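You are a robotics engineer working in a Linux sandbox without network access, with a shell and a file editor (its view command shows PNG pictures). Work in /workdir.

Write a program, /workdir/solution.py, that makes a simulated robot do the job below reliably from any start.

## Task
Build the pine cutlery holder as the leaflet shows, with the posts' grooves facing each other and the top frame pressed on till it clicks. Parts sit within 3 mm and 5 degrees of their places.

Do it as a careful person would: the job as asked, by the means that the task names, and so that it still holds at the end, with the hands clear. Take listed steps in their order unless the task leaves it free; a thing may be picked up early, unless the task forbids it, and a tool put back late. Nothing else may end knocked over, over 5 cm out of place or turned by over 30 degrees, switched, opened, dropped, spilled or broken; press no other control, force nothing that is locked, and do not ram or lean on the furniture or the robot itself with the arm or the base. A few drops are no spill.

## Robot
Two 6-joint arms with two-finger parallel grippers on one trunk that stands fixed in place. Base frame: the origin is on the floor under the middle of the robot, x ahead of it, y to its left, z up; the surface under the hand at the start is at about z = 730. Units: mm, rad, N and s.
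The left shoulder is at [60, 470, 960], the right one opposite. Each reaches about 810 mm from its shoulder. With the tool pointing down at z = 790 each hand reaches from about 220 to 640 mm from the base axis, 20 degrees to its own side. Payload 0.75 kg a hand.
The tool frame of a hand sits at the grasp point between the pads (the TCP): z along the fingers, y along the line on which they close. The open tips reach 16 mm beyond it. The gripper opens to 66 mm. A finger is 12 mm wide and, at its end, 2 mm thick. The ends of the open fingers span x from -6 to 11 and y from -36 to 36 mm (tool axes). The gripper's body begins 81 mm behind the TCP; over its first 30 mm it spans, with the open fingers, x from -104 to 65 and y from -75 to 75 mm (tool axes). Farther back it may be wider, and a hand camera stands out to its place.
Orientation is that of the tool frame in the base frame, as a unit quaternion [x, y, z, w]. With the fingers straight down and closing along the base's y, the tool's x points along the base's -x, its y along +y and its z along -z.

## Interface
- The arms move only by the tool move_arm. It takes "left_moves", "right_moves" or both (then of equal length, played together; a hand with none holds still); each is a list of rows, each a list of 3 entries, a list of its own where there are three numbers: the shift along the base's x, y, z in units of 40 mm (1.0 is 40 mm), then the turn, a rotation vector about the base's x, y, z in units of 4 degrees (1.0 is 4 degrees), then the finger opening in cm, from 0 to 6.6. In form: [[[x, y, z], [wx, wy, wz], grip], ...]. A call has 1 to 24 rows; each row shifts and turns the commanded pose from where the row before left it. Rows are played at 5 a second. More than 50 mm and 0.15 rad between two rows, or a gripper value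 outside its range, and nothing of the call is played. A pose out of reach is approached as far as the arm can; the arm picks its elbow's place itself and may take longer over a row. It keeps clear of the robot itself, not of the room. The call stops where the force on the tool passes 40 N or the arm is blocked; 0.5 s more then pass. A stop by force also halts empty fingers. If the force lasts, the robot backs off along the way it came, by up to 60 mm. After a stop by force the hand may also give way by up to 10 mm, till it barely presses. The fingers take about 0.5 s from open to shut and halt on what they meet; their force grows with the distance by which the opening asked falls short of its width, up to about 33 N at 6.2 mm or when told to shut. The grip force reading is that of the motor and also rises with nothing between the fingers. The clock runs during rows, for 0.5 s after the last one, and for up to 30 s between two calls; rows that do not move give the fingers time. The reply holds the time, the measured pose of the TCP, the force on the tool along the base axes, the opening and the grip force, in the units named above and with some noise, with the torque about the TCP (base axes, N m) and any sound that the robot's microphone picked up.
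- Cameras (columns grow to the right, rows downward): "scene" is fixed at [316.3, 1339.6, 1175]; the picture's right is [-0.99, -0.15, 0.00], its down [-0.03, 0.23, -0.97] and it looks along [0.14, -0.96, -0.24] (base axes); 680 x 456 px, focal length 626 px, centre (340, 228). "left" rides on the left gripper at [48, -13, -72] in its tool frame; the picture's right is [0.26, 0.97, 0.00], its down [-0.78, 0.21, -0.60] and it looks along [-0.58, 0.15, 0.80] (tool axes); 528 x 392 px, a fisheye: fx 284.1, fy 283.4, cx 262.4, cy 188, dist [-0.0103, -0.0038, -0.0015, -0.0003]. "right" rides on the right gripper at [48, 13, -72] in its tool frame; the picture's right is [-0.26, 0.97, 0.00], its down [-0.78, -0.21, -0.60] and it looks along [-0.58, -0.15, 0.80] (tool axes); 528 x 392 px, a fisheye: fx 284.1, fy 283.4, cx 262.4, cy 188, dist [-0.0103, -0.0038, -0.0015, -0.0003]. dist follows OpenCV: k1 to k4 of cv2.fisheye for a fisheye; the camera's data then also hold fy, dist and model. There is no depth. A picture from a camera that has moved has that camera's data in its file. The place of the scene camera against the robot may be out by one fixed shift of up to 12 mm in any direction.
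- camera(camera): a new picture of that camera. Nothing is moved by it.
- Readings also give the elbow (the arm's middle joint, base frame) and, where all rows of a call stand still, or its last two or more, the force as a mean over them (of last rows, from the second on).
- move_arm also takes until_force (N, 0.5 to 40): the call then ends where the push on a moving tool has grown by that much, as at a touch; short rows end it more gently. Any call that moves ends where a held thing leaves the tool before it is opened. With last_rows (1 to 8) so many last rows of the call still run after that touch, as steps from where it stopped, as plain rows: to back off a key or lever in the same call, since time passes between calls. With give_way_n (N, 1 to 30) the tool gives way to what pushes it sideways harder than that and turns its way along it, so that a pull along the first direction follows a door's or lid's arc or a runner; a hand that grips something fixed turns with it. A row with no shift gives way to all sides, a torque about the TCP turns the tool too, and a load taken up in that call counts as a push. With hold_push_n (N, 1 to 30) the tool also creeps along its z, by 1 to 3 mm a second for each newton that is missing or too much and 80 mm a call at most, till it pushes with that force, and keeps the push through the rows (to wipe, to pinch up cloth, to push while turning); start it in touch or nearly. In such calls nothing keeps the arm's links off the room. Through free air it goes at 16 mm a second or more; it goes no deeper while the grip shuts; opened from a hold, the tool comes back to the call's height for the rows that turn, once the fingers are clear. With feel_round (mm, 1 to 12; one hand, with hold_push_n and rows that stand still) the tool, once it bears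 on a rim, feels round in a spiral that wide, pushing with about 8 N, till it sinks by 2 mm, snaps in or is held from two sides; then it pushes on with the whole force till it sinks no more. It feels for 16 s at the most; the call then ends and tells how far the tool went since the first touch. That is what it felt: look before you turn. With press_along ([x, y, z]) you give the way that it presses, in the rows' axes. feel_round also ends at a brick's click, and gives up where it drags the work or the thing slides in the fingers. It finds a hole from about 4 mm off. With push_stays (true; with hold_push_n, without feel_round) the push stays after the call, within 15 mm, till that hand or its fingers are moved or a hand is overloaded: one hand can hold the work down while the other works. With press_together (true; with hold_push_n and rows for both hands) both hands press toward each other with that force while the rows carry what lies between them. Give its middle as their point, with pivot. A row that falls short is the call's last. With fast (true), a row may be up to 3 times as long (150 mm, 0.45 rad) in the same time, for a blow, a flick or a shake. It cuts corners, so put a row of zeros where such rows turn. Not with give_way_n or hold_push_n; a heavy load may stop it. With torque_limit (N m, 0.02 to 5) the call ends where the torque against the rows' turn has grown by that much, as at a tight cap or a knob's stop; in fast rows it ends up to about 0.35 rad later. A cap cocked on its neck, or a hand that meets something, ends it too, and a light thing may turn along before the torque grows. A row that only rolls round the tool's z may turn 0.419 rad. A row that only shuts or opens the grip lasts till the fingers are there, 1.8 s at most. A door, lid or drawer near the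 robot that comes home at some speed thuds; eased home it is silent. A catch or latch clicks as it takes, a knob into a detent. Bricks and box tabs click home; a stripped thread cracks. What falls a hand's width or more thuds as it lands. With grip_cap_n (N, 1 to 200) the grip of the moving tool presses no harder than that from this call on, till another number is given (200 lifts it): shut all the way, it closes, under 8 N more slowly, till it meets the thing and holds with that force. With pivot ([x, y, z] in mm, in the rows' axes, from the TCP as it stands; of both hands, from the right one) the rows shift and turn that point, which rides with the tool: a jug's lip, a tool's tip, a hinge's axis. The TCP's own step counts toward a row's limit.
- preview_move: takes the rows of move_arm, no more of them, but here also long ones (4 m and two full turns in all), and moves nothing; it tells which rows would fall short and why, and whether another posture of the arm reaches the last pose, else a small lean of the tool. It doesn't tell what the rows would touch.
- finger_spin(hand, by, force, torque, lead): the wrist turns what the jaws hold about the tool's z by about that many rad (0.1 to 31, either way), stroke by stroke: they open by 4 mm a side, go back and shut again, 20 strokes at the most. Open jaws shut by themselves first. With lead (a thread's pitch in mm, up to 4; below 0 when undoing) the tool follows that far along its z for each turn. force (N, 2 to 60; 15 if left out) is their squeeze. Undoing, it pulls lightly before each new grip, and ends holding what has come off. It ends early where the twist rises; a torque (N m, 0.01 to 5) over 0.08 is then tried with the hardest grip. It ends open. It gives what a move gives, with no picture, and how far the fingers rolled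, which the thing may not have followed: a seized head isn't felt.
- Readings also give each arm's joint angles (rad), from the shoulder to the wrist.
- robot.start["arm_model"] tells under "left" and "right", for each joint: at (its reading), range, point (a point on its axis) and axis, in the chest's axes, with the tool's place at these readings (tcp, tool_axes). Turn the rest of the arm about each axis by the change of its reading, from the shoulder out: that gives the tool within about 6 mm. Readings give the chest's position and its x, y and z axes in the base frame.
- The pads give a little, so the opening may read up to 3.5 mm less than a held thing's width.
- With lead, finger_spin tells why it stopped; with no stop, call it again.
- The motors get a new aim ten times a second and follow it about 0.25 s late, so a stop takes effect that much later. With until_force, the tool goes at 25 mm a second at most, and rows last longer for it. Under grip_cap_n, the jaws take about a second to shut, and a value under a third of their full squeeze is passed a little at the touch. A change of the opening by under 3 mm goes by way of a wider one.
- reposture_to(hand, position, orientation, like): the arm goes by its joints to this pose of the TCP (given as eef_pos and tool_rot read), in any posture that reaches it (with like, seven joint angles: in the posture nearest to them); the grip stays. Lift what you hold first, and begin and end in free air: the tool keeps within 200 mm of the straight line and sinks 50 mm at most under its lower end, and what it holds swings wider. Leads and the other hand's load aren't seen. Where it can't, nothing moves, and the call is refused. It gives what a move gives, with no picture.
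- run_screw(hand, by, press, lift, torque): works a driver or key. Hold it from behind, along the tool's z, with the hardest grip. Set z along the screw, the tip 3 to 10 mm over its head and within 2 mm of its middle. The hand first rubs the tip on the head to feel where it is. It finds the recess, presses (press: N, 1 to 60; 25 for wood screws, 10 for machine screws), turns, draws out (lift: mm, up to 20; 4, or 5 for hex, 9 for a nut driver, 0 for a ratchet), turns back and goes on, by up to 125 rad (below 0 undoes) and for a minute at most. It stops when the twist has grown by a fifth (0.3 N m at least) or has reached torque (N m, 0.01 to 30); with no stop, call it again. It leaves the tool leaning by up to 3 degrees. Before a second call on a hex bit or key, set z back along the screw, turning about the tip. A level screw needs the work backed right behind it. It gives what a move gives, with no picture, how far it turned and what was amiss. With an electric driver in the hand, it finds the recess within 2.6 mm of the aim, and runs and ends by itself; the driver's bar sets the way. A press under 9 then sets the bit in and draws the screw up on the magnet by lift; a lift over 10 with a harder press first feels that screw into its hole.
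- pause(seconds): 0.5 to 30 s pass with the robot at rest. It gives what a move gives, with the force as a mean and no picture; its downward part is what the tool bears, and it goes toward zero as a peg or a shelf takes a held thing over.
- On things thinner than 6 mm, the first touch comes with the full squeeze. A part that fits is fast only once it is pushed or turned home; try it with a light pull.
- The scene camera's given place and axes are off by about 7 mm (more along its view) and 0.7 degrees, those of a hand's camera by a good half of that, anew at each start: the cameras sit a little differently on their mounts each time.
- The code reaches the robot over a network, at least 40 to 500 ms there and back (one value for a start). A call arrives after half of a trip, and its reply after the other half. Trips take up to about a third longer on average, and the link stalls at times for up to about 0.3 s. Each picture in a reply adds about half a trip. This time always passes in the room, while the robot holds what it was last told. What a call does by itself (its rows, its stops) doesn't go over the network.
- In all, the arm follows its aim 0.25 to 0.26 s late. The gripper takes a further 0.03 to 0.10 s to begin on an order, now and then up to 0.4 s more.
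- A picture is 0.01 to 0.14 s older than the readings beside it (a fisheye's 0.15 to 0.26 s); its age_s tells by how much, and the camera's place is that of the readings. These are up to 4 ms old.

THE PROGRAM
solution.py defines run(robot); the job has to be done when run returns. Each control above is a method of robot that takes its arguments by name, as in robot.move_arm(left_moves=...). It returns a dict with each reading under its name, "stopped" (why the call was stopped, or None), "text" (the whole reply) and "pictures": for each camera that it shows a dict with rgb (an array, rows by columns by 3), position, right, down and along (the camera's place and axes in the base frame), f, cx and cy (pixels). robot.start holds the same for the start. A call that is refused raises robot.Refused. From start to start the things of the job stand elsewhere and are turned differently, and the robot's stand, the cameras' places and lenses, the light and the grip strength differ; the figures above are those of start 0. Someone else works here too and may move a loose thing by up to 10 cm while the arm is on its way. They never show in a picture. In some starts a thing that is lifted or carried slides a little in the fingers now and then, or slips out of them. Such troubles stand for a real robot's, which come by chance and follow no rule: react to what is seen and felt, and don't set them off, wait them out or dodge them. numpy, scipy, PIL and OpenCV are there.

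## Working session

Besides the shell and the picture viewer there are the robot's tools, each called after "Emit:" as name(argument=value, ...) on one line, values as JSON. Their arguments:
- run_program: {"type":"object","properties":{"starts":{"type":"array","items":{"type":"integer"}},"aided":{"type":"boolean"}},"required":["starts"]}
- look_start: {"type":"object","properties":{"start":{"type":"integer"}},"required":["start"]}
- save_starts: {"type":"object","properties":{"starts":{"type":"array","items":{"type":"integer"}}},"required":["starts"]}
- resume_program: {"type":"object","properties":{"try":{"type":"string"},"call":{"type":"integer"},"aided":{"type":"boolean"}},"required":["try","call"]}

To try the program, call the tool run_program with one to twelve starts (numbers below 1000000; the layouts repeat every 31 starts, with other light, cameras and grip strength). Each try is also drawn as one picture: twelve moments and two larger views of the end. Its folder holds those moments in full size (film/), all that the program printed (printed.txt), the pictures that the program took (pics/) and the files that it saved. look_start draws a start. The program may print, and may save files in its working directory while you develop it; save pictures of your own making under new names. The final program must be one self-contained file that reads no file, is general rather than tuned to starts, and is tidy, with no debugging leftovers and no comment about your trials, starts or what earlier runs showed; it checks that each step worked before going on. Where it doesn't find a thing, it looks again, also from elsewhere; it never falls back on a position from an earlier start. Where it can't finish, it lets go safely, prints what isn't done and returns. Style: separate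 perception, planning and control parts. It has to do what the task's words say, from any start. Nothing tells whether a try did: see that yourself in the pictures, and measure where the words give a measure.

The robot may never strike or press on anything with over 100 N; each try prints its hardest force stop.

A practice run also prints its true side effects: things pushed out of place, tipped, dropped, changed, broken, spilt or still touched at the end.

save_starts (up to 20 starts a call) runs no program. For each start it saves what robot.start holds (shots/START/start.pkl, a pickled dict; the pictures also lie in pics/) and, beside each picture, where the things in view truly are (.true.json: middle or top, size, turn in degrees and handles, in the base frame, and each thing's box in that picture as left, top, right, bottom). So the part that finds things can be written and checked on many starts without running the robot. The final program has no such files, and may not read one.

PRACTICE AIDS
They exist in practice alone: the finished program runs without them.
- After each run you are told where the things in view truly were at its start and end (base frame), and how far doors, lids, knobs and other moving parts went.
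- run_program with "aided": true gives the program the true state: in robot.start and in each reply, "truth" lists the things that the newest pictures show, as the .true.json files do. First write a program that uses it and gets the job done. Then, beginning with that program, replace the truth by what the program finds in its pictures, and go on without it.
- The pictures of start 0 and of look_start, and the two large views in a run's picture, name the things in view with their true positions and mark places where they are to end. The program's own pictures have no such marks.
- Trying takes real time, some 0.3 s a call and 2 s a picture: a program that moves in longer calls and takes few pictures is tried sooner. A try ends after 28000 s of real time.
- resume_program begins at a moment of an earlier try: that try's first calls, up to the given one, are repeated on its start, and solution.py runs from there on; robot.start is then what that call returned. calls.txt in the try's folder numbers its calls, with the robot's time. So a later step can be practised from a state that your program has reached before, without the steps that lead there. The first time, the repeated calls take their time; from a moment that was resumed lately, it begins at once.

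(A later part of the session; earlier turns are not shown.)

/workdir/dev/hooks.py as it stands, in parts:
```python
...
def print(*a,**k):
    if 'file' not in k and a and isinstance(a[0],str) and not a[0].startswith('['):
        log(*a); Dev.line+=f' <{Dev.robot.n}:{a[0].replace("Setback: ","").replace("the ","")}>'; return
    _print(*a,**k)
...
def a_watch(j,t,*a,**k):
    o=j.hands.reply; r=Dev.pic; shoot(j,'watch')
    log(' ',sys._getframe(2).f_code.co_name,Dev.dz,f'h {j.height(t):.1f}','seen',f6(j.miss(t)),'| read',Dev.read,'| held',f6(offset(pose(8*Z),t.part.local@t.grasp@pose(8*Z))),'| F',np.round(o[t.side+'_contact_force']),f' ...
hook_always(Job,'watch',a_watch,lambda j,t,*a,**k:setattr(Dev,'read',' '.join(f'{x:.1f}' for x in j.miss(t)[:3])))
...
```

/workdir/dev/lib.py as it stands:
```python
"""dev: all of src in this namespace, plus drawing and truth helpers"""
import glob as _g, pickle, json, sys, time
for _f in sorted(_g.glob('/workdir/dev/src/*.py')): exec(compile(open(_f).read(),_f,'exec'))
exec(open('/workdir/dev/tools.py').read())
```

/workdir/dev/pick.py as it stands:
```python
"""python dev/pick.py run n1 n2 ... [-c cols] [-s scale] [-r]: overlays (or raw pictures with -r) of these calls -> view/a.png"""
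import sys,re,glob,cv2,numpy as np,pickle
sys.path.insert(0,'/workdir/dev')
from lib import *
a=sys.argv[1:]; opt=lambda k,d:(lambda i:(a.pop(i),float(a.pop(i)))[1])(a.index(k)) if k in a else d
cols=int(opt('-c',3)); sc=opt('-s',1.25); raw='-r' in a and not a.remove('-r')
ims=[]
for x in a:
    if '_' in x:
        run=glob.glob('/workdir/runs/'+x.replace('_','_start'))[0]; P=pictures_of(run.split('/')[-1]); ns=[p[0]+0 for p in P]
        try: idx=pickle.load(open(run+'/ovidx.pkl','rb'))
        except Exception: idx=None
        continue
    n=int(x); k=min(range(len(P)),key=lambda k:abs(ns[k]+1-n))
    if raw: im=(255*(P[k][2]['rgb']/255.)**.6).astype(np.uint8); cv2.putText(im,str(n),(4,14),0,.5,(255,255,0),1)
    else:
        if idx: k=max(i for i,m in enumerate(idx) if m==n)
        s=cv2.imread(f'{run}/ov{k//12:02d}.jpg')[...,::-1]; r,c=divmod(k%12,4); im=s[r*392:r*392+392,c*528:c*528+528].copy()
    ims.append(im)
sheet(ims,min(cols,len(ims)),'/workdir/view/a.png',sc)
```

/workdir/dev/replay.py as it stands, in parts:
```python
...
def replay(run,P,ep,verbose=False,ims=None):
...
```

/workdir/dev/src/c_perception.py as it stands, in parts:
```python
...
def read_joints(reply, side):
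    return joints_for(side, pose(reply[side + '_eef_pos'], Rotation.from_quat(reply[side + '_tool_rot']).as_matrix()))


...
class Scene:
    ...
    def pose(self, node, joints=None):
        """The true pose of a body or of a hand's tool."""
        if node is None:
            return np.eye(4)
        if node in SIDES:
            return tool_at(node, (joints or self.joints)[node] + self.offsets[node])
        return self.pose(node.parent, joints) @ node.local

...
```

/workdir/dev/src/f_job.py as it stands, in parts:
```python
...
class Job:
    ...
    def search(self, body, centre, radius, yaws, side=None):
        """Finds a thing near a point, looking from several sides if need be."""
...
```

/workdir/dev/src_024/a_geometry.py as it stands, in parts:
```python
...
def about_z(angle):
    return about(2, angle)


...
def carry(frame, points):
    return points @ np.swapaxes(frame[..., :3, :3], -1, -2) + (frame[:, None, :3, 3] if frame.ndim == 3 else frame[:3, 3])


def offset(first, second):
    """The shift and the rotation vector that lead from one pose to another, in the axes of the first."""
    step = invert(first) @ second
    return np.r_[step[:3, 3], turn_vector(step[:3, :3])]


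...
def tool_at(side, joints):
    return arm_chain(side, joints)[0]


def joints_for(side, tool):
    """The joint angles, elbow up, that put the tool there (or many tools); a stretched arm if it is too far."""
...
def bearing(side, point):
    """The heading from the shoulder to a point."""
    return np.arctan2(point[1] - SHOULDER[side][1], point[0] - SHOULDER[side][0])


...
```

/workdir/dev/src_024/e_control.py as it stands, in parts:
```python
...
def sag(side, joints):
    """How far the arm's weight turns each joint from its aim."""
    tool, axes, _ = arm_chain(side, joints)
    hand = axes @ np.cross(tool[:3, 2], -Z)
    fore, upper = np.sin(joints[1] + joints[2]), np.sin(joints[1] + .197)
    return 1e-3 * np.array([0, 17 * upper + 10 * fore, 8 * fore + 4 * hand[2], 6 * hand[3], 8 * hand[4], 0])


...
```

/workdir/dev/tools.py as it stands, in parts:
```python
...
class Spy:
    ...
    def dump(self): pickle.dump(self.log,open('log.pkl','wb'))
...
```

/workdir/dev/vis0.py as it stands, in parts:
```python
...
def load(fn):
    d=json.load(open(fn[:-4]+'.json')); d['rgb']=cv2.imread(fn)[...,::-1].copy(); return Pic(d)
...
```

View /workdir/view/a.png

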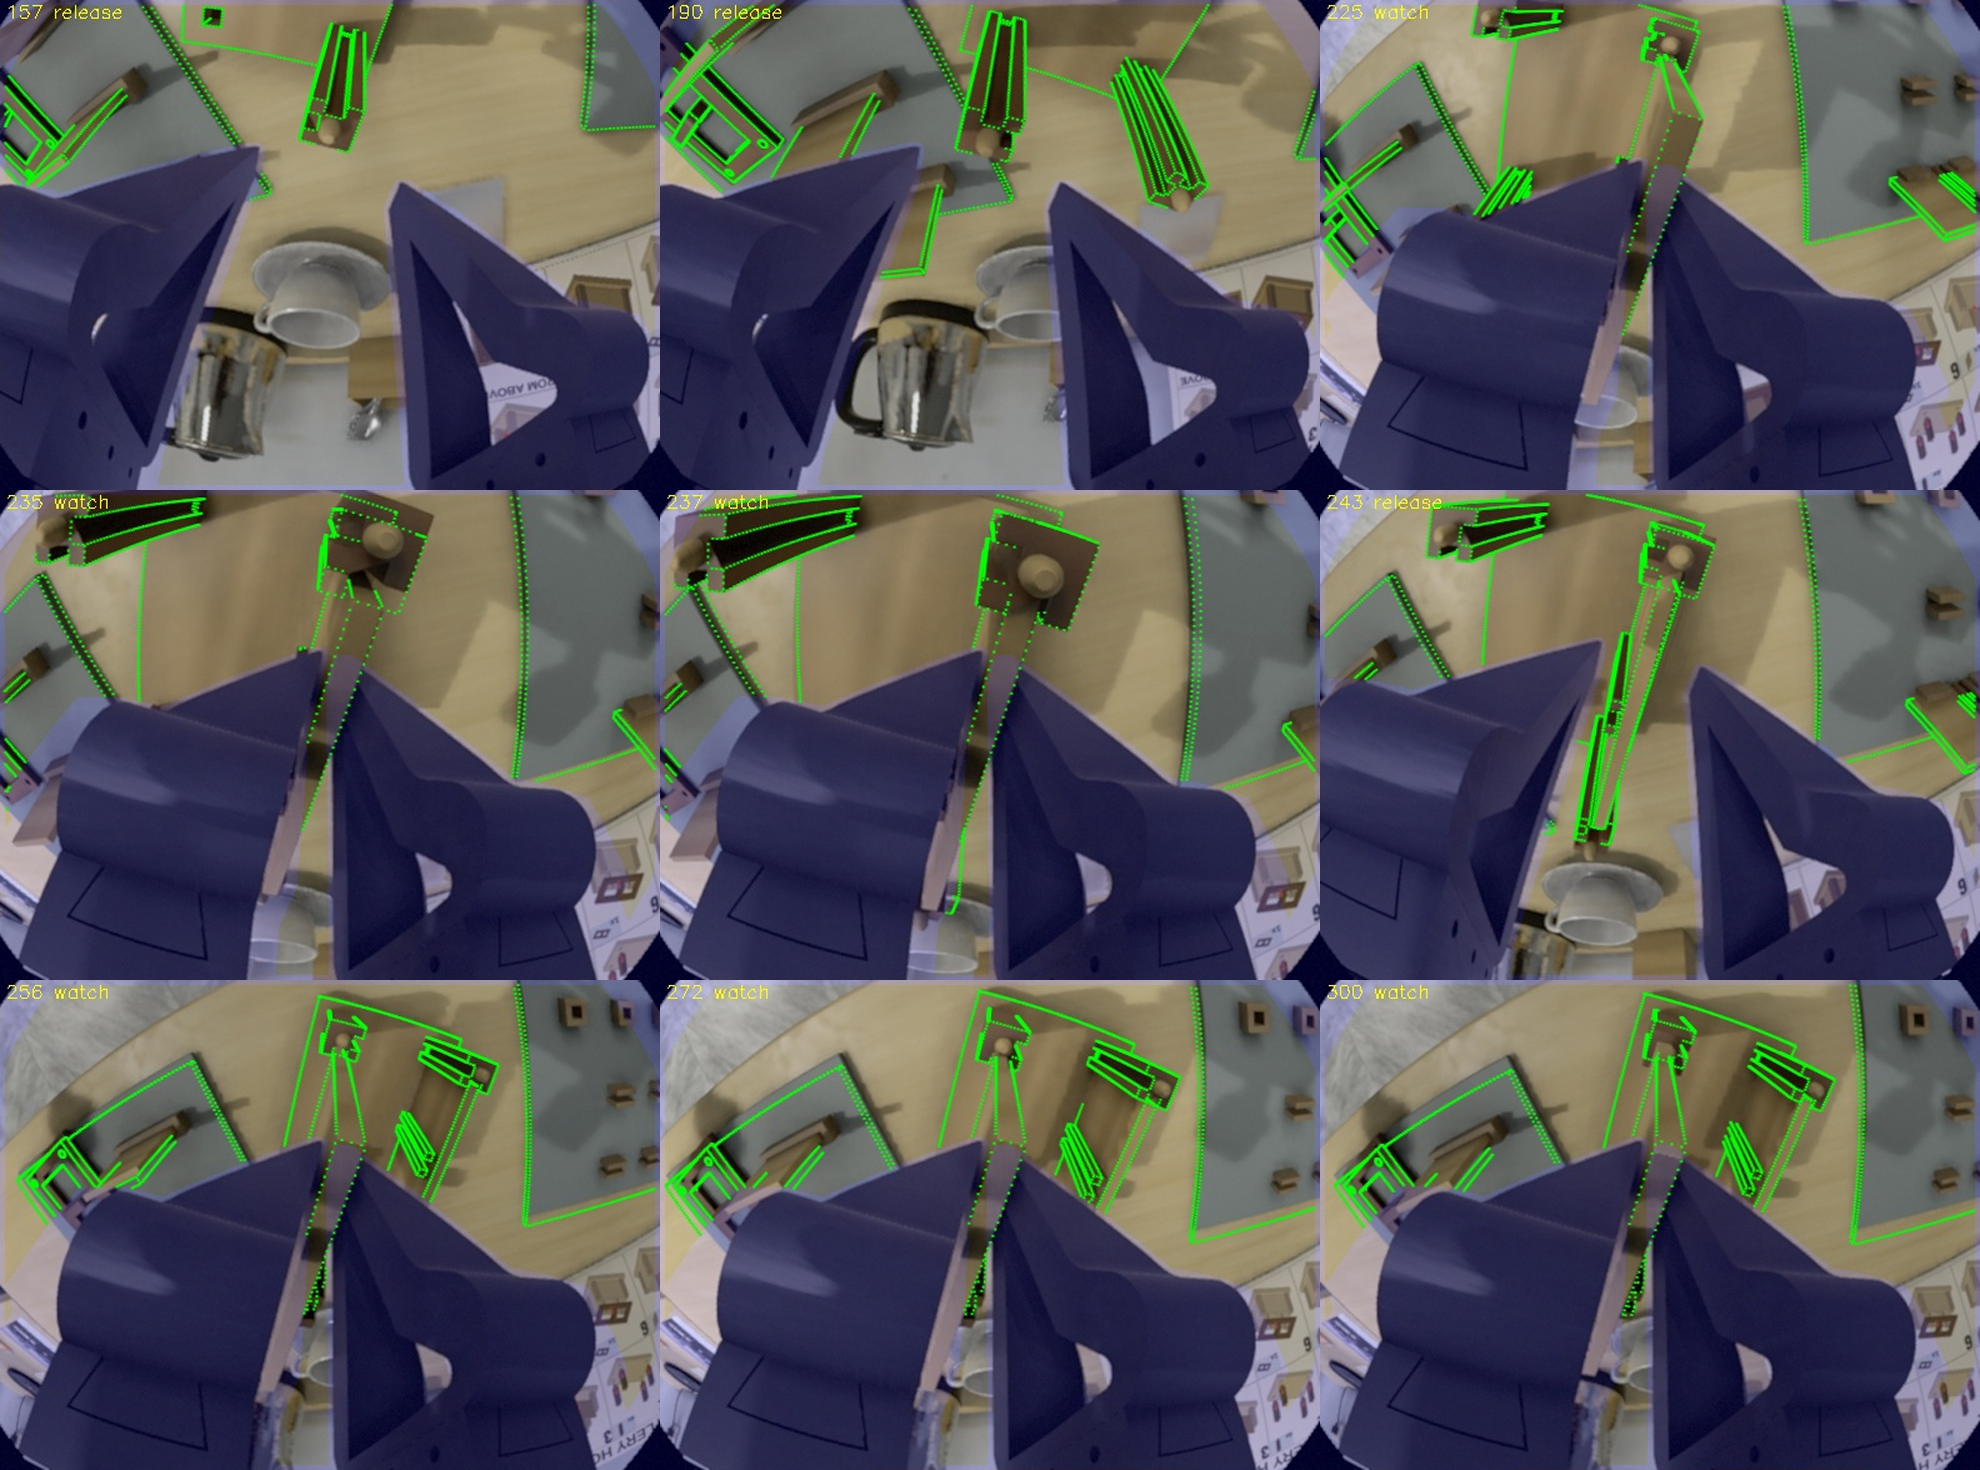

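```bash
cd /workdir; awk -F'[][ ]' '$2>=300 && $2<=481' runs/026_start174/detail.txt | grep -v " dab " | cut -c1-175 | sed -n '1,8p;30,100p'; python dev/pick.py 026_174 386 421 434 497 617 668 -c 3 -s 1.25
```

```text
[300 t496]   lower dz -8.9 h 96.8 seen 1.75 -1.20 96.43 -0.02 -0.41 0.00 | read 1.7 -1.0 96.4 | held -1.04 0.13 -0.32 -1.25 -0.87 0.68 | F [ 4. -4. 11.] 0.68 0.66 b1,b10,b25,p
[304 t504]   lower dz -9.0 h 96.1 seen 3.78 -1.07 95.80 -0.03 -0.34 0.24 | read 2.6 -0.9 95.5 | held -1.13 0.13 -0.62 -1.19 -1.12 0.76 | F [ 5. -6. 10.] 0.68 0.66 b1,b10,b25,p
[307 t510]   lower dz -9.0 h 96.7 seen -3.41 0.56 94.23 -0.14 2.53 -0.38 | read 0.5 -0.1 97.0 | held -1.27 0.22 0.29 -1.18 1.88 0.91 | F [ 6. -6. 10.] 0.77 0.69 b1,b10,p0,p10
[313 t523]   lower dz -9.0 h 91.3 seen 0.08 -1.10 90.47 0.35 0.82 -0.26 | read -0.1 -1.0 90.7 | held -1.30 0.20 0.27 -1.09 2.16 0.82 | F [ 0. -2.  2.] 0.72 0.61 b1,b10,b25,p0,
[316 t528]   lower dz -9.0 h 95.9 seen 3.37 -0.38 95.54 -0.34 -0.41 0.00 | read 4.5 -0.2 95.9 | held -1.35 0.21 0.34 -1.09 2.25 0.78 | F [ 3. -5. 10.] 0.72 0.68 b1,b10,b25,p0,
[320 t536]   lower dz -9.0 h 94.9 seen 1.65 -0.67 94.23 -0.17 0.71 -0.04 | read 1.9 -1.0 94.9 | held -1.24 0.23 0.49 -1.17 2.95 0.80 | F [ 5. -5. 10.] 0.70 0.66 b1,b10,b25,p0,
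[322 t538]   lower dz -4.4 h 93.6 seen 4.98 -0.33 93.54 -0.32 -0.05 0.34 | read 4.2 -0.4 93.5 | held -1.34 0.26 0.33 -1.17 2.73 0.85 | F [ 5. -6. 13.] 0.65 0.67 b1,b10,b25,p0,
[326 t546]   lower dz -9.0 h 91.3 seen 0.25 -1.72 91.23 0.40 0.07 -0.00 | read 0.1 -0.8 91.0 | held -1.43 0.23 0.14 -1.10 2.58 0.91 | F [ 0. -1.  2.] 0.64 0.66 b1,b10,b25,p0,p
[386 t659] locate base True 453.71 68.05 730.07 -0.00 0.15 -33.54 base:50/0.76/0.96
[386 t659] == wide panel left part 6 lean 0 at [-35.   0.  78.] slot [  0. -37.] cost 0.3
[388 t664]   carry_over  h 120.0 seen 0.03 -0.37 119.17 0.20 0.84 -0.18 | read -0.8 1.4 122.8 | held -1.90 0.04 1.20 -0.01 19.01 0.37 | F [-0.  0.  1.] 0.84 0.74 b5,p0,p10
[390 t667]   carry_over  h 102.5 seen 0.72 0.05 102.42 0.13 0.04 -0.14 | read 1.9 -0.1 102.6 | held -1.94 0.05 1.20 -0.01 18.96 0.41 | F [ 2.  0. -0.] 0.84 0.74 b1,p0,p10
[392 t670]   enter  h 100.4 seen -1.37 -1.98 100.14 -0.37 0.23 0.05 | read -0.7 -2.0 99.9 | held -1.62 0.05 1.22 0.04 19.54 0.28 | F [-1. -2.  3.] 0.85 0.73 b1,p0,p10
[395 t675]   lower dz -9.0 h 92.0 seen 0.06 -0.33 91.77 -0.28 0.25 0.01 | read -0.9 0.3 92.0 | held -1.68 0.07 1.22 0.03 19.43 0.26 | F [ 1. -2.  2.] 0.83 0.77 b1,p0,p10
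[397 t677]   lower dz -2.0 h 89.8 seen 0.07 -0.02 89.66 -0.28 0.19 0.07 | read 0.2 0.1 89.7 | held -1.74 0.07 1.22 -0.00 19.32 0.27 | F [ 2. -1.  2.] 0.83 0.76 b1,p0,p10
[399 t679]   lower dz -2.0 h 88.1 seen 0.34 0.15 87.84 -0.32 0.30 0.11 | read -0.4 -0.0 87.9 | held -1.77 0.07 1.22 0.01 19.28 0.29 | F [ 0. -1.  3.] 0.82 0.79 b1,p0,p10
[401 t680]   lower dz -2.0 h 86.0 seen 0.61 0.20 85.65 -0.34 0.35 0.18 | read 0.3 0.4 85.8 | held -1.78 0.06 1.23 0.01 19.27 0.30 | F [ 1. -1.  2.] 0.84 0.80 b1,p0,p10
[403 t682]   lower dz -2.0 h 82.7 seen 0.69 0.26 82.19 -0.27 0.55 0.13 | read 0.8 0.3 82.3 | held -1.81 0.06 1.24 0.00 19.24 0.32 | F [-0.  0.  2.] 0.82 0.79 b1,p0,p10
[405 t684]   push_home dz -8.0 h 75.1 seen 0.99 0.24 74.71 -0.31 0.36 0.22 | read 1.6 -0.1 74.7 | held -1.81 0.08 1.22 -0.04 19.23 0.33 | F [-0.  0.  2.] 0.83 0.79 b3,p0,p10
[407 t686]   push_home dz -14.0 h 61.9 seen 0.93 0.18 61.62 -0.21 0.28 0.18 | read 0.4 0.5 61.9 | held -1.84 0.06 1.21 -0.06 19.18 0.36 | F [ 1. -1.  3.] 0.77 0.81 b3,p0,p10
[409 t689]   push_home dz -20.0 h 42.0 seen 1.23 -0.32 42.04 -0.28 0.00 0.20 | read 1.6 0.4 41.7 | held -1.90 0.04 1.26 -0.06 19.12 0.29 | F [ 1. -2.  3.] 0.87 0.81 b3,p0,p10
[411 t691]   push_home dz -20.0 h 22.9 seen 1.66 -0.54 22.60 -0.27 -0.33 0.22 | read 2.3 -0.4 23.0 | held -1.97 0.04 1.26 -0.07 18.99 0.26 | F [ 1. -2.  3.] 0.90 0.83 b3,p0
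[413 t694]   push_home dz -20.0 h 8.2 seen 3.56 -0.53 7.44 -0.30 -0.83 0.43 | read 3.7 -0.5 7.6 | held -2.02 0.03 1.28 -0.08 18.93 0.22 | F [ 2. -2.  6.] 0.77 0.83 b3,p0
[415 t696]   push_home dz -11.7 h 2.9 seen 5.26 -0.77 1.36 -0.46 -1.58 0.51 | read 5.1 -0.8 1.2 | held -2.00 -0.03 1.33 -0.10 18.82 0.20 | F [ 3. -3. 11.] 0.51 0.71 b3,p0
[417 t698]   push_home dz -6.4 h 3.7 seen 7.79 -0.72 1.32 -0.58 -2.47 0.71 | read 8.6 -0.8 1.2 | held -1.91 -0.02 1.39 -0.13 18.76 0.12 | F [ 1. -2. 16.] 0.39 0.76 b3,p0
[421 t703] look release ov12 True part 6:59/0.82/0.89 base:35/0.80/0.97 b0 proud 0.4
[421 t703] fitted wide panel dabs 2 blocked 0 final 0.00 0.00 0.00 0.00 0.00 0.00 part 6:58/0.33/0.83
[421 t703] == end panel right part 8 lean 30 at [ 4.  0. 80.] slot [-62.   0.] cost 2.3
[425 t717] look pick ov12 True part 8:30/0.87/0.97 panel board:16/0.93/1.00 p0
[427 t720] look pick ov13 True part 8:44/0.84/0.95 panel board:17/1.00/0.96 p0
[428 t722] shut 4.8 25.6
[430 t725] look pick held 0.27 -0.16 -0.32 -0.08 -0.63 -0.11 part 8:41/0.95/0.96 p4
[432 t730]   carry_over  h 125.9 seen 2.61 0.29 125.65 -0.46 -0.38 -1.14 | read 5.5 0.7 125.9 | held 0.38 -0.22 0.01 -0.05 -0.28 -0.13 | F [ -8. -13.  -4.] 0.96 0.71 b5,p0
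[434 t733]   carry_over  h 103.6 seen 1.15 -0.25 103.36 -0.76 -0.39 -0.48 | read 0.1 0.5 100.8 | held 0.36 -0.24 0.17 -0.06 -0.19 -0.11 | F [1. 1. 1.] 0.95 0.73 b1,b10,p0
[436 t737]   enter  h 99.8 seen -1.54 -1.46 99.79 0.04 -0.06 -0.85 | read -1.0 -1.2 98.5 | held 0.35 -0.28 0.27 -0.07 -0.14 -0.08 | F [1. 2. 2.] 0.97 0.74 b1,p0
[439 t742]   lower dz -9.0 h 93.7 seen -1.13 -0.54 93.59 -0.21 0.13 -0.62 | read -1.1 -0.3 93.1 | held 0.33 -0.27 0.34 -0.07 -0.12 -0.09 | F [2. 1. 2.] 0.96 0.75 b1,p0
[442 t746]   lower dz -6.1 h 93.0 seen 0.02 0.42 92.82 -0.04 -0.28 -0.44 | read 0.1 0.6 92.9 | held 0.34 -0.29 0.37 -0.06 -0.09 -0.07 | F [2. 4. 3.] 0.93 0.79 b1,p0
[446 t754]   lower dz -9.0 h 93.2 seen -0.82 -1.28 93.06 -0.16 0.18 -0.23 | read -0.6 -1.3 92.8 | held 0.32 -0.29 0.39 -0.04 -0.14 -0.08 | F [0. 1. 2.] 0.92 0.76 b1,p0
[451 t764]   lower dz -9.0 h 92.1 seen -0.75 -0.37 92.01 -0.09 0.12 0.35 | read -0.7 -0.1 92.0 | held 0.31 -0.29 0.40 -0.05 -0.14 -0.08 | F [1. 1. 3.] 0.97 0.76 b1,p0
[453 t765]   lower dz -2.0 h 86.4 seen 0.18 -0.31 86.27 0.01 -0.33 0.53 | read 0.8 -0.4 86.8 | held 0.30 -0.29 0.41 -0.05 -0.15 -0.09 | F [2. 2. 2.] 0.95 0.74 b1,p0
[455 t767]   lower dz -2.0 h 85.9 seen 0.08 -0.34 85.74 0.12 -0.29 0.40 | read -0.0 -0.1 85.9 | held 0.29 -0.27 0.42 -0.04 -0.15 -0.10 | F [-0. -1.  2.] 0.96 0.74 b1,p0
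[457 t769]   lower dz -2.0 h 85.4 seen -1.06 -0.37 85.29 0.05 -0.20 0.05 | read -1.3 -0.4 85.5 | held 0.29 -0.28 0.43 -0.03 -0.15 -0.10 | F [0. 1. 2.] 0.96 0.76 b1,p0
[457 t769]    blocked [-0.75 -0.37  0.01]
[459 t772]   enter  h 100.6 seen -0.02 -0.01 100.40 -0.31 -0.34 -0.55 | read 0.6 -0.4 100.3 | held 0.31 -0.28 0.45 -0.04 -0.10 -0.09 | F [0. 1. 4.] 0.95 0.73 b1,p0
[461 t774]   lower dz -9.0 h 90.2 seen -0.66 -0.08 90.01 -0.34 -0.41 -0.32 | read -0.4 0.4 90.6 | held 0.29 -0.27 0.46 -0.05 -0.12 -0.11 | F [1. 2. 2.] 0.96 0.74 b1,p0
[463 t776]   lower dz -2.0 h 87.4 seen -0.51 -0.21 87.09 -0.44 -0.62 -0.22 | read 0.2 -0.2 87.4 | held 0.28 -0.27 0.46 -0.05 -0.14 -0.12 | F [2. 3. 3.] 0.95 0.71 b1,p0
[465 t777]   lower dz -2.0 h 84.5 seen -0.89 -0.33 84.02 -0.41 -0.88 -0.30 | read -0.6 -0.4 84.4 | held 0.29 -0.27 0.45 -0.03 -0.12 -0.11 | F [-1. -2.  1.] 0.97 0.76 b1,p0
[467 t779]   push_home dz -8.0 h 77.9 seen -0.76 -0.27 77.52 -0.49 -0.78 0.00 | read -0.7 0.0 77.6 | held 0.29 -0.27 0.44 -0.04 -0.13 -0.12 | F [1. 2. 3.] 0.97 0.75 b3,p0
[469 t781]   push_home dz -14.0 h 68.5 seen -0.61 -0.22 68.46 -0.40 -0.05 -0.12 | read -2.4 0.2 68.5 | held 0.27 -0.27 0.44 0.02 -0.18 -0.14 | F [2. 1. 4.] 0.96 0.73 b3,p0
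[471 t784]   push_home dz -20.0 h 57.3 seen -3.10 0.03 56.63 -0.18 1.24 0.16 | read -4.7 0.7 57.3 | held 0.16 -0.19 0.44 0.28 -0.36 -0.12 | F [0. 1. 9.] 0.97 0.60 b3,b10,b25,p
[473 t787]   push_home dz -20.0 h 42.5 seen -2.62 0.23 41.35 0.44 2.22 0.15 | read -3.2 1.1 39.5 | held 0.02 -0.12 0.39 0.55 -0.56 0.02 | F [2. 1. 9.] 0.91 0.65 b3,b10,b25,p0
[475 t790]   push_home dz -20.0 h 18.6 seen -1.08 1.11 17.52 0.80 1.96 0.36 | read 0.2 2.1 17.1 | held 0.03 -0.18 0.25 0.58 -0.58 0.14 | F [2. 1. 6.] 0.88 0.66 b3,b10,b25,p0,p
[477 t793]   push_home dz -20.0 h 2.7 seen -2.51 1.11 1.43 0.73 2.48 -0.30 | read -2.7 0.6 2.0 | held 0.01 -0.24 0.09 0.47 -0.52 0.11 | F [ 2.  2. 10.] 0.38 0.76 b3,p0
[479 t794]   push_home dz -6.2 h 1.8 seen -5.16 0.78 0.22 0.73 3.02 -0.65 | read -5.3 1.5 0.2 | held 0.04 -0.23 0.02 0.39 -0.46 0.08 | F [-0. -1. 12.] 0.21 0.68 b3,b10,b25,p0
[481 t797]    !  ["right hand out of reach, approached as far as the arm can: row 1 (row 1: the arm can't take that pose from this posture; short by 0.0 mm and 0.052 rad"]
[481 t799] Setback: the right arm's move ended early: out of reach.Traceback (most recent call last):
  File "/workdir/dev/pick.py", line 17, in <module>
    if idx: k=max(i for i,m in enumerate(idx) if m==n)
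              ~~~^^^^^^^^^^^^^^^^^^^^^^^^^^^^^^^^^^^^^
ValueError: max() iterable argument is empty
```

View /workdir/runs/026_start174/film.png

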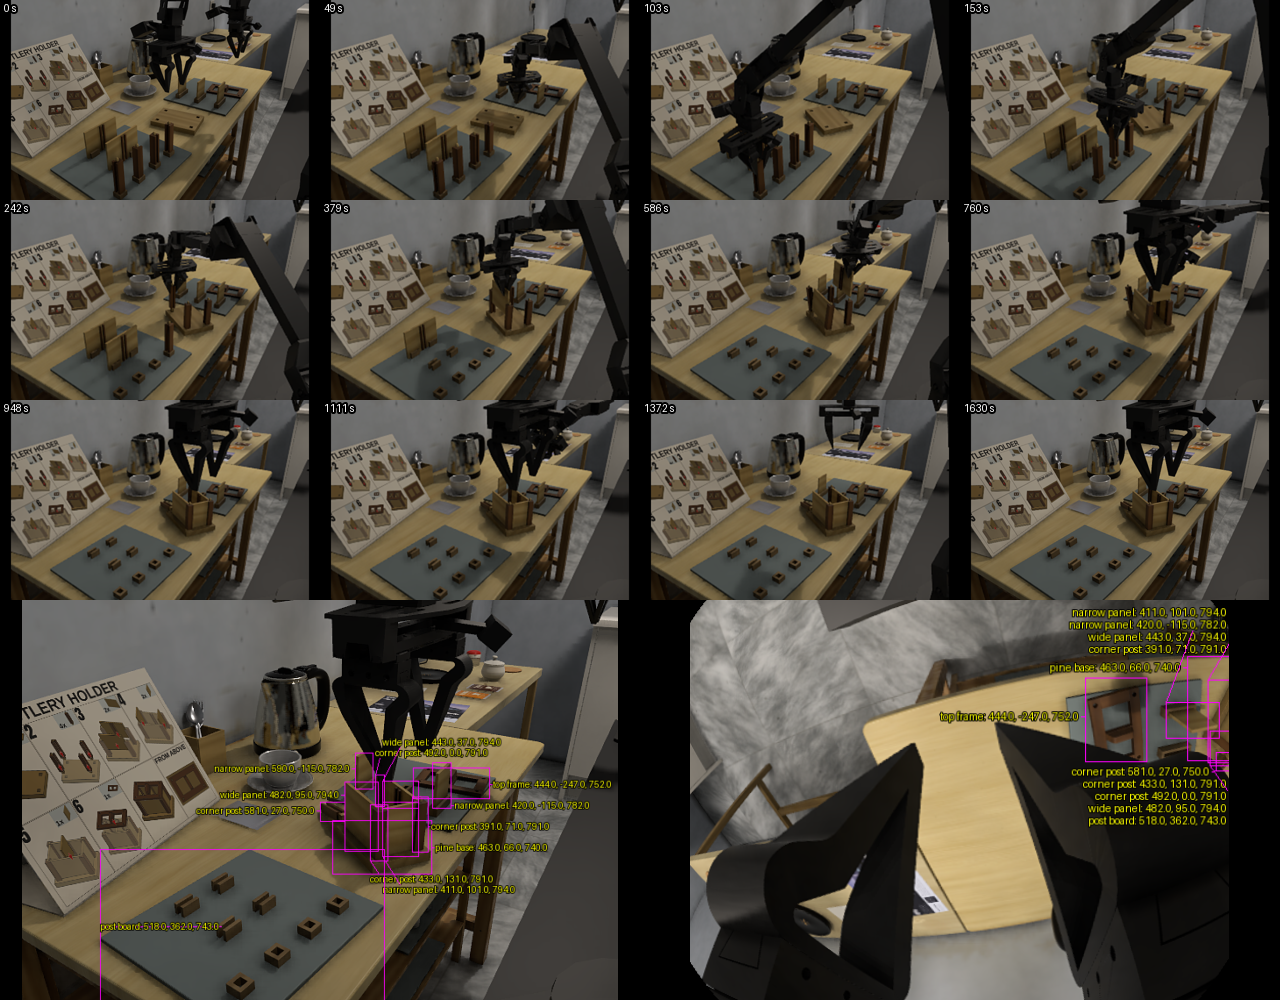

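```bash
cd /workdir; cat > dev/enters.py <<'EOF'
"""python dev/enters.py run from to: compact view of the dabs"""
import sys,re
run='/workdir/runs/'+sys.argv[1].replace('_','_start'); a,b=int(sys.argv[2]),int(sys.argv[3]); s=''
for l in open(run+'/detail.txt'):
    n=int(l[1:].split()[0]) if l[0]=='[' else 0
    if not a<=n<=b: continue
    if m:=re.search(r' dab (.*)',l):
        v=list(map(float,m[1].split())); s+=f'\n{n} {v[0]:5.1f} {v[1]:5.1f} {v[5]:4.1f} p{v[4]:4.1f} h{v[2]:.0f}'
    elif m:=re.search(r'(lower|push_home|enter) .*h (\S+) seen (.*?) \|.*F \[(.*?)\] (\S+) (\S+)',l):
        v=list(map(float,m[3].split())); s+=f' {dict(lower=">",push_home=">>",enter="=")[m[1]]} h{m[2]} {v[0]:.1f} {v[1]:.1f} {v[5]:.1f} F{float(m[4].split()[2]):.0f}'
    elif 'blocked' in l and 'fitted' not in l: s+=' B'
    elif '==' in l or 'Setback' in l: s+='\n'+l.strip()[:110]
print(s)
EOF
python dev/enters.py 026_168 330 476; python dev/enters.py 026_178 270 400;  python - <<'EOF'
import pickle
L=pickle.load(open('/workdir/runs/026_start174/log.pkl','rb'))
for n in (478,480,481): print(L[n][0],L[n][2].get('right_joint angles'),L[n][2]['text'].split('\n')[0][:300])
print([l for l in L[481][2]['text'].split('\n') if 'reach' in l])
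print([(j['range']) for j in L[0][2]['arm_model']['right']['joints']] if 'joints' in L[0][2]['arm_model']['right'] else L[0][2]['arm_model']['right'])
EOF
```

```text
330   0.1  -0.3  0.1 p 0.6 h101 > h92.1 -0.0 -0.3 -0.1 F2 > h90.2 1.2 -0.3 -0.1 F3
335  -0.7  -0.3 -0.0 p 0.0 h101 > h91.6 -0.7 -0.4 -0.2 F2
338   0.5   1.1 -0.1 p-0.0 h100
339  -0.7  -1.7 -0.1 p 0.1 h101
340  -0.5   0.6  0.1 p-0.1 h97 > h94.8 -1.4 -0.7 0.1 F8 > h94.3 -2.1 -1.5 0.0 F8 > h94.4 3.9 -2.0 -0.0 F7 B
347   3.4   0.0 -0.1 p-0.6 h101 = h100.9 3.8 -0.4 -0.1 F2
349   1.9   0.2 -0.3 p-0.7 h99 > h90.9 1.3 -0.1 -0.0 F2
352   1.1   1.0 -0.3 p-0.9 h100
353   0.1   0.1  0.1 p 0.2 h100 > h90.7 2.6 -0.7 0.1 F2
356  -0.1   0.8 -0.1 p-0.3 h99 > h90.5 0.3 1.3 0.0 F2
359  -0.9  -1.3  0.1 p-0.3 h100
360  -0.2   0.4  0.0 p-0.4 h100 > h90.7 0.0 0.8 0.1 F2
363  -0.2   0.3 -0.2 p-0.9 h100 > h91.0 1.0 0.6 -0.0 F3
366   1.8  -0.2 -0.1 p-0.1 h99 > h89.9 1.8 -0.8 0.0 F3
369   0.2   0.0 -0.1 p-0.1 h98 > h91.0 0.1 -0.3 -0.0 F3 > h89.5 0.6 -0.2 0.0 F2 > h88.6 0.3 -0.6 0.3 F4 > h88.1 -0.4 -0.2 0.6 F5 B
378   0.1   0.7 -0.1 p 0.1 h99 = h99.0 0.1 0.5 -0.0 F3 > h90.3 1.2 1.1 -0.0 F2
382   1.0   1.7 -0.0 p 0.1 h99
383  -0.4   0.2 -0.2 p 0.0 h101 > h90.8 -0.3 -0.5 0.2 F3
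386  -0.0   0.7 -0.2 p-0.2 h99 > h90.9 -0.1 1.3 -0.2 F2
389  -0.7  -0.6  0.1 p 0.1 h100 > h91.3 0.5 -0.2 0.3 F2
392   0.3  -0.5  0.1 p-0.2 h100 > h90.9 0.2 -0.1 -0.0 F2 > h89.0 -0.1 -0.3 0.0 F2
397   0.9  -0.7 -0.0 p-0.1 h99 > h90.3 0.9 -1.4 -0.1 F3
400   0.5   0.2 -0.3 p-0.4 h101 > h91.7 -0.1 -0.8 -0.1 F2
403   0.2   0.4 -0.1 p-0.2 h99 > h90.9 -0.2 -0.1 0.1 F2 > h88.8 0.1 0.6 -0.1 F3 > h88.4 -0.7 0.4 -0.0 F4 > h88.4 -2.4 0.1 0.3 F6 B
412  -0.1  -0.1  0.1 p-0.2 h100 = h100.5 0.0 -0.1 0.1 F2 > h90.8 -0.2 -0.6 -0.0 F3
416  -0.2   1.7 -0.1 p-0.4 h98
417  -0.7   0.6  0.0 p-0.2 h99 > h91.1 -0.2 0.1 0.1 F2 > h89.8 -0.4 -0.2 0.1 F3 > h88.2 -0.8 -0.4 0.1 F4 > h88.3 -1.9 -0.5 0.2 F4 B
426  -0.1   0.3 -0.2 p-0.4 h101 = h101.3 -0.4 0.3 -0.2 F2 > h92.6 -0.1 0.1 -0.2 F2 > h90.3 0.2 -0.2 -0.3 F2
432  -0.8   0.5 -0.0 p-0.4 h100 > h91.5 -0.6 0.7 -0.1 F3
435   0.4  -0.4 -0.1 p-0.2 h101 > h95.9 0.1 -3.3 0.5 F5
438   1.4   0.9  0.1 p-0.7 h99 > h91.4 1.3 0.5 0.0 F3
441   1.1   1.5 -0.0 p-0.7 h100
442   0.5   1.6 -0.5 p-0.3 h100
443   0.2  -2.5  0.3 p-0.1 h100
444  -0.3   1.4 -0.3 p-0.2 h100
445  -0.4   0.2  0.1 p-0.1 h100 > h89.8 -0.6 0.9 -0.1 F3
448  -0.3  -0.8 -0.0 p-0.1 h100 > h91.6 -0.1 -0.3 -0.2 F2 > h89.5 0.4 -0.3 -0.1 F3 > h89.2 -1.6 -0.1 0.1 F6 > h89.4 -1.9 -0.5 0.2 F6 B
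457   0.3   0.2 -0.1 p-0.6 h101 = h101.9 0.2 0.2 -0.2 F3 > h91.4 1.0 0.9 0.0 F2
461  -0.2   0.5 -0.1 p-0.7 h99 > h91.1 -0.4 1.1 -0.2 F3
464   1.1  -0.7  0.0 p-0.4 h100 > h96.4 -2.0 -1.8 0.1 F6
467   2.0   1.2 -0.1 p-0.4 h99
468   1.7   0.5 -0.4 p-0.2 h100 > h96.5 -0.6 -1.3 0.0 F6
471   0.8   0.8 -0.0 p-0.1 h100 > h96.5 -1.1 -0.6 -0.1 F6 > h89.2 2.3 0.9 0.1 F5
476   2.7   0.4 -0.1 p-0.5 h100
[476 t752] Setback: the wide panel did not go in.
 >> h-1.3 -2.2 -0.3 0.1 F7 >> h-1.1 -2.6 -0.5 -0.1 F11
[277 t444] == wide panel left part 5 lean 0 at [25.  0. 78.] slot [ 0. 37.] cost 0.2
290  -0.2   0.4  0.3 p 0.1 h102 = h102.1 -2.9 -0.0 0.2 F3
292  -1.6  -0.6  0.1 p 0.4 h100 > h91.1 -1.4 -0.8 0.4 F3
295  -2.0  -2.1  0.3 p 0.1 h99
296   2.0   0.5 -0.0 p 0.3 h100 > h90.3 1.9 0.8 0.0 F2
299   0.6   1.3  0.1 p 0.3 h99
300  -1.2  -0.1  0.2 p-0.0 h99 > h90.0 -1.7 -0.2 0.2 F2
303   1.4   0.2 -0.1 p 0.4 h100 > h91.5 0.7 0.0 -0.0 F2 > h89.2 0.6 0.4 0.1 F2 > h87.7 0.3 0.6 0.2 F2 > h87.0 -1.8 0.7 -0.1 F8 > h86.9 -2.3 0.6 -0.1 F7 B
314  -0.0  -0.3 -0.1 p 0.4 h100 = h100.4 0.4 -0.2 0.2 F2 > h92.0 0.6 -0.7 0.3 F3
318   0.9   0.8  0.1 p 0.1 h100 > h91.8 0.1 1.5 0.2 F2
321   0.8  -1.2  0.2 p 0.1 h102
322  -0.6   0.9 -0.2 p 0.1 h99
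323   0.1  -0.2 -0.1 p 0.3 h100 > h91.0 -0.2 -0.8 -0.1 F3
326  -0.9   0.8 -0.2 p 0.1 h100 > h96.3 3.8 1.9 -0.7 F6
329   1.8   0.2 -0.3 p-0.2 h99 > h90.4 2.0 -0.7 -0.3 F2
332   1.6   0.4 -0.3 p-0.5 h100 > h91.8 0.6 0.2 -0.1 F2 > h89.6 -0.1 0.4 -0.2 F2
337  -1.6   0.0  0.0 p-0.6 h101 > h91.4 -0.5 -0.0 0.2 F2 > h89.1 -1.0 0.3 -0.0 F2
342   0.8  -0.3 -0.0 p-0.6 h99 > h91.2 0.1 0.3 0.1 F2 > h89.3 -0.3 0.5 -0.0 F2 > h88.2 -0.9 0.8 -0.3 F4 > h87.8 -1.7 1.0 -0.4 F9 B
351   1.8   0.7 -0.3 p-0.1 h98 = h98.8 1.9 1.0 0.2 F2
353   0.1  -1.8  0.4 p-0.2 h100
354  -0.9  -1.0 -0.2 p-0.2 h100
355   1.3   2.2  0.2 p-0.1 h100
356   0.7  -1.3  0.1 p-0.2 h101
357   0.7  -1.6 -0.3 p-0.1 h102
358  -1.5  -0.1 -0.1 p-0.2 h98 > h91.7 -1.4 0.1 0.1 F2
361   1.1   0.4  0.3 p-0.4 h100 > h91.5 -0.1 1.4 0.1 F3
364   1.8   1.7 -0.1 p-0.2 h101
365  -1.1  -2.3  0.1 p-0.3 h99
366   0.8  -0.8  0.1 p-0.3 h99 > h91.7 -0.0 0.3 -0.1 F2 > h89.6 -0.5 0.4 -0.2 F2
371  -1.2  -0.6 -0.1 p-0.4 h102 > h91.2 -0.5 -1.0 -0.1 F2
374  -1.1   0.4 -0.0 p-0.5 h100 > h91.0 -1.3 1.7 0.0 F1
377   1.1  -1.2  0.0 p-0.2 h101 > h96.1 2.9 -0.7 -0.5 F8
380   3.8   0.0 -0.3 p-0.4 h98
381  -0.2  -0.5 -0.1 p-0.3 h99 > h89.6 0.1 -0.5 0.2 F2 > h87.5 0.1 -0.6 0.4 F2 > h85.7 -0.2 -0.1 0.2 F2 > h84.1 -0.5 -0.1 0.0 F2 >> h75.4 -0.6 -0.5 0.1 F1 >> h62.9 -0.8 -0.6 0.2 F2 >> h43.8 -1.6 -0.3 0.1 F2 >> h23.2 -2.6 0.0 -0.1 F3 >> h3.2 -3.0 0.1 -0.1 F3
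camera None taken
move_arm [1.04, 0.909, 0.0, 1.016, -0.082, 0.625, 0.136] time: 798.6
move_arm [1.047, 0.757, 0.0, 0.909, -0.08, 0.848, 0.129] time: 802.7
[]Traceback (most recent call last):
  File "<stdin>", line 5, in <module>
KeyError: 'arm_model'
```

```bash
cd /workdir/dev; cat > t35.py <<'EOF'
from lib import *
import glob,re
D=[]
for run in sorted(glob.glob('../runs/02[56]*')):
    R={r[0]:r for r in replay(run+'/log.pkl')}; log=pickle.load(open(run+'/log.pkl','rb')); g=0
    for l in open(run+'/detail.txt'):
        if '==' in l: g+=1; name=l[l.index('=='):][:50]
        if ' dab ' in l:
            n=int(l[1:].split()[0])
            if n in R:
                _,_,a,o,side,T,ps=R[n]; q=read_joints(o,side); qc=joints_for(side,T)
                D.append(dict(g=(run[-3:],g),name=name,n=n,side=side,q=q,qc=qc,res=q-qc-sag(side,q),t=o['time'],T=T,path=np.array([joints_for(side,p) for p in ps]),F=o[side+'_contact_force'],prev=log[n-1][0]))
pickle.dump(D,open('/tmp/dabs.pkl','wb')); print(len(D))
from collections import defaultdict
G=defaultdict(list)
for d in D: G[d['g']].append(d)
for g,ds in G.items():
    if len(ds)>=12:
        r=np.array([d['res'] for d in ds]); mv=np.mean([d['path'][-1]-d['path'][-4] for d in ds],0)
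        e=np.array([offset(pose(d['T'][:3,3],about_z(bearing(d['side'],d['T'][:3,3]))),pose(carry(tool_at(d['side'],d['q']),70*Z)-carry(d['T'],70*Z)+d['T'][:3,3]))[:3] for d in ds])
        print(g,ds[0]['name'][3:40],len(ds),'sd mrad',(1e3*r.std(0)).round(1),'move',(1e3*mv).round(),'foot sd',e.std(0).round(1))
EOF
python t35.py
```

```text
1297Traceback (most recent call last):
  File "/workdir/dev/t35.py", line 19, in <module>
    r=np.array([d['res'] for d in ds]); mv=np.mean([d['path'][-1]-d['path'][-4] for d in ds],0)
                                                                  ~~~~~~~~~^^^^
IndexError: index -4 is out of bounds for axis 0 with size 3
```

```bash
cd /workdir/dev; sed -i 's/if n in R:/if n in R and len(R[n][6])>8:/' t35.py; python t35.py
```

```text
571
('163', 7) corner post left part 3 lean 45 at [- 25 sd mrad [1.5 6.1 6.3 4.5 4.2 5.9] move [ -0.  31.  24. -33. -44.  46.] foot sd [0.8 1.  4.1]
('163', 8) corner post left part 3 lean 45 at [- 19 sd mrad [1.8 5.4 7.9 5.1 5.2 6.2] move [  0.  32.  22. -34. -42.  47.] foot sd [0.6 1.3 3.9]
('163', 9) corner post left part 3 lean 45 at [- 22 sd mrad [1.4 3.3 6.1 2.9 4.3 3.9] move [  0.  34.  22. -37. -44.  50.] foot sd [0.9 0.8 1.7]
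('163', 10) corner post left part 3 lean 45 at [- 17 sd mrad [0.7 2.5 4.2 2.6 2.2 3.9] move [  0.  34.  22. -37. -42.  52.] foot sd [0.7 0.6 1.5]
('163', 11) corner post left part 3 lean 45 at [- 23 sd mrad [2.  4.9 7.1 4.7 4.6 5.4] move [ -0.  33.  21. -37. -40.  51.] foot sd [0.8 1.3 4.2]
('163', 12) corner post left part 3 lean 45 at [- 23 sd mrad [1.7 3.8 6.9 4.1 4.5 5.6] move [  0.  34.  22. -39. -42.  54.] foot sd [0.9 1.  1.8]
('163', 13) corner post left part 3 lean 45 at [- 20 sd mrad [1.8 5.8 8.7 4.1 4.8 5.5] move [  0.  33.  20. -39. -39.  53.] foot sd [1.1 1.3 4.8]
('163', 14) corner post left part 3 lean 45 at [- 19 sd mrad [1.5 3.5 6.9 3.7 4.5 4.8] move [  0.  34.  21. -41. -41.  55.] foot sd [0.8 0.8 1.7]
('168', 10) wide panel left part 6 lean 25 at [31 19 sd mrad [1.4 1.7 3.9 3.6 4.3 4.3] move [  0.  27.  43.  40. -43. -67.] foot sd [0.4 0.7 0.7]
('168', 13) wide panel left part 6 lean 25 at [31 19 sd mrad [1.8 1.6 3.6 4.3 2.4 4.9] move [  0.  42.  21.  45.  -5. -77.] foot sd [0.7 1.  1.2]
('168', 14) wide panel left part 6 lean 25 at [31 17 sd mrad [1.1 3.1 5.1 3.1 2.7 4.2] move [  0.  45.  17.  41.   0. -74.] foot sd [0.9 0.5 1.4]
('174', 8) wide panel left part 6 lean 0 at [-35 16 sd mrad [1.7 2.3 4.4 2.4 4.4 3.7] move [  0.  15.  64.  -2. -78.   2.] foot sd [0.6 0.9 0.6]
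('176', 13) wide panel left part 5 lean 30 at [30 16 sd mrad [1.3 3.5 5.7 2.3 3.8 2.2] move [  0.   6.  75.  -1. -81.   2.] foot sd [0.6 1.  1.2]
('176', 14) wide panel left part 5 lean 30 at [30 20 sd mrad [2.  3.5 6.2 3.9 4.6 3.8] move [  0.  16.  59.  -2. -75.   2.] foot sd [0.8 1.1 0.9]
('178', 6) corner post left part 3 lean 15 at [- 17 sd mrad [1.7 4.7 7.6 1.9 4.1 3.4] move [  0.  23.  43.   4. -66. -11.] foot sd [0.7 0.9 0.8]
('178', 7) wide panel left part 5 lean 0 at [25. 12 sd mrad [2.1 3.6 5.3 1.6 2.8 3.3] move [  0.  16.  61.  -0. -77.   2.] foot sd [0.8 1.  0.8]
('179', 1) corner post left part 1 lean 45 at [- 23 sd mrad [1.6 6.2 8.  3.7 4.3 4.4] move [  0.  30.  26.  29. -48. -40.] foot sd [0.9 1.  3.4]
```

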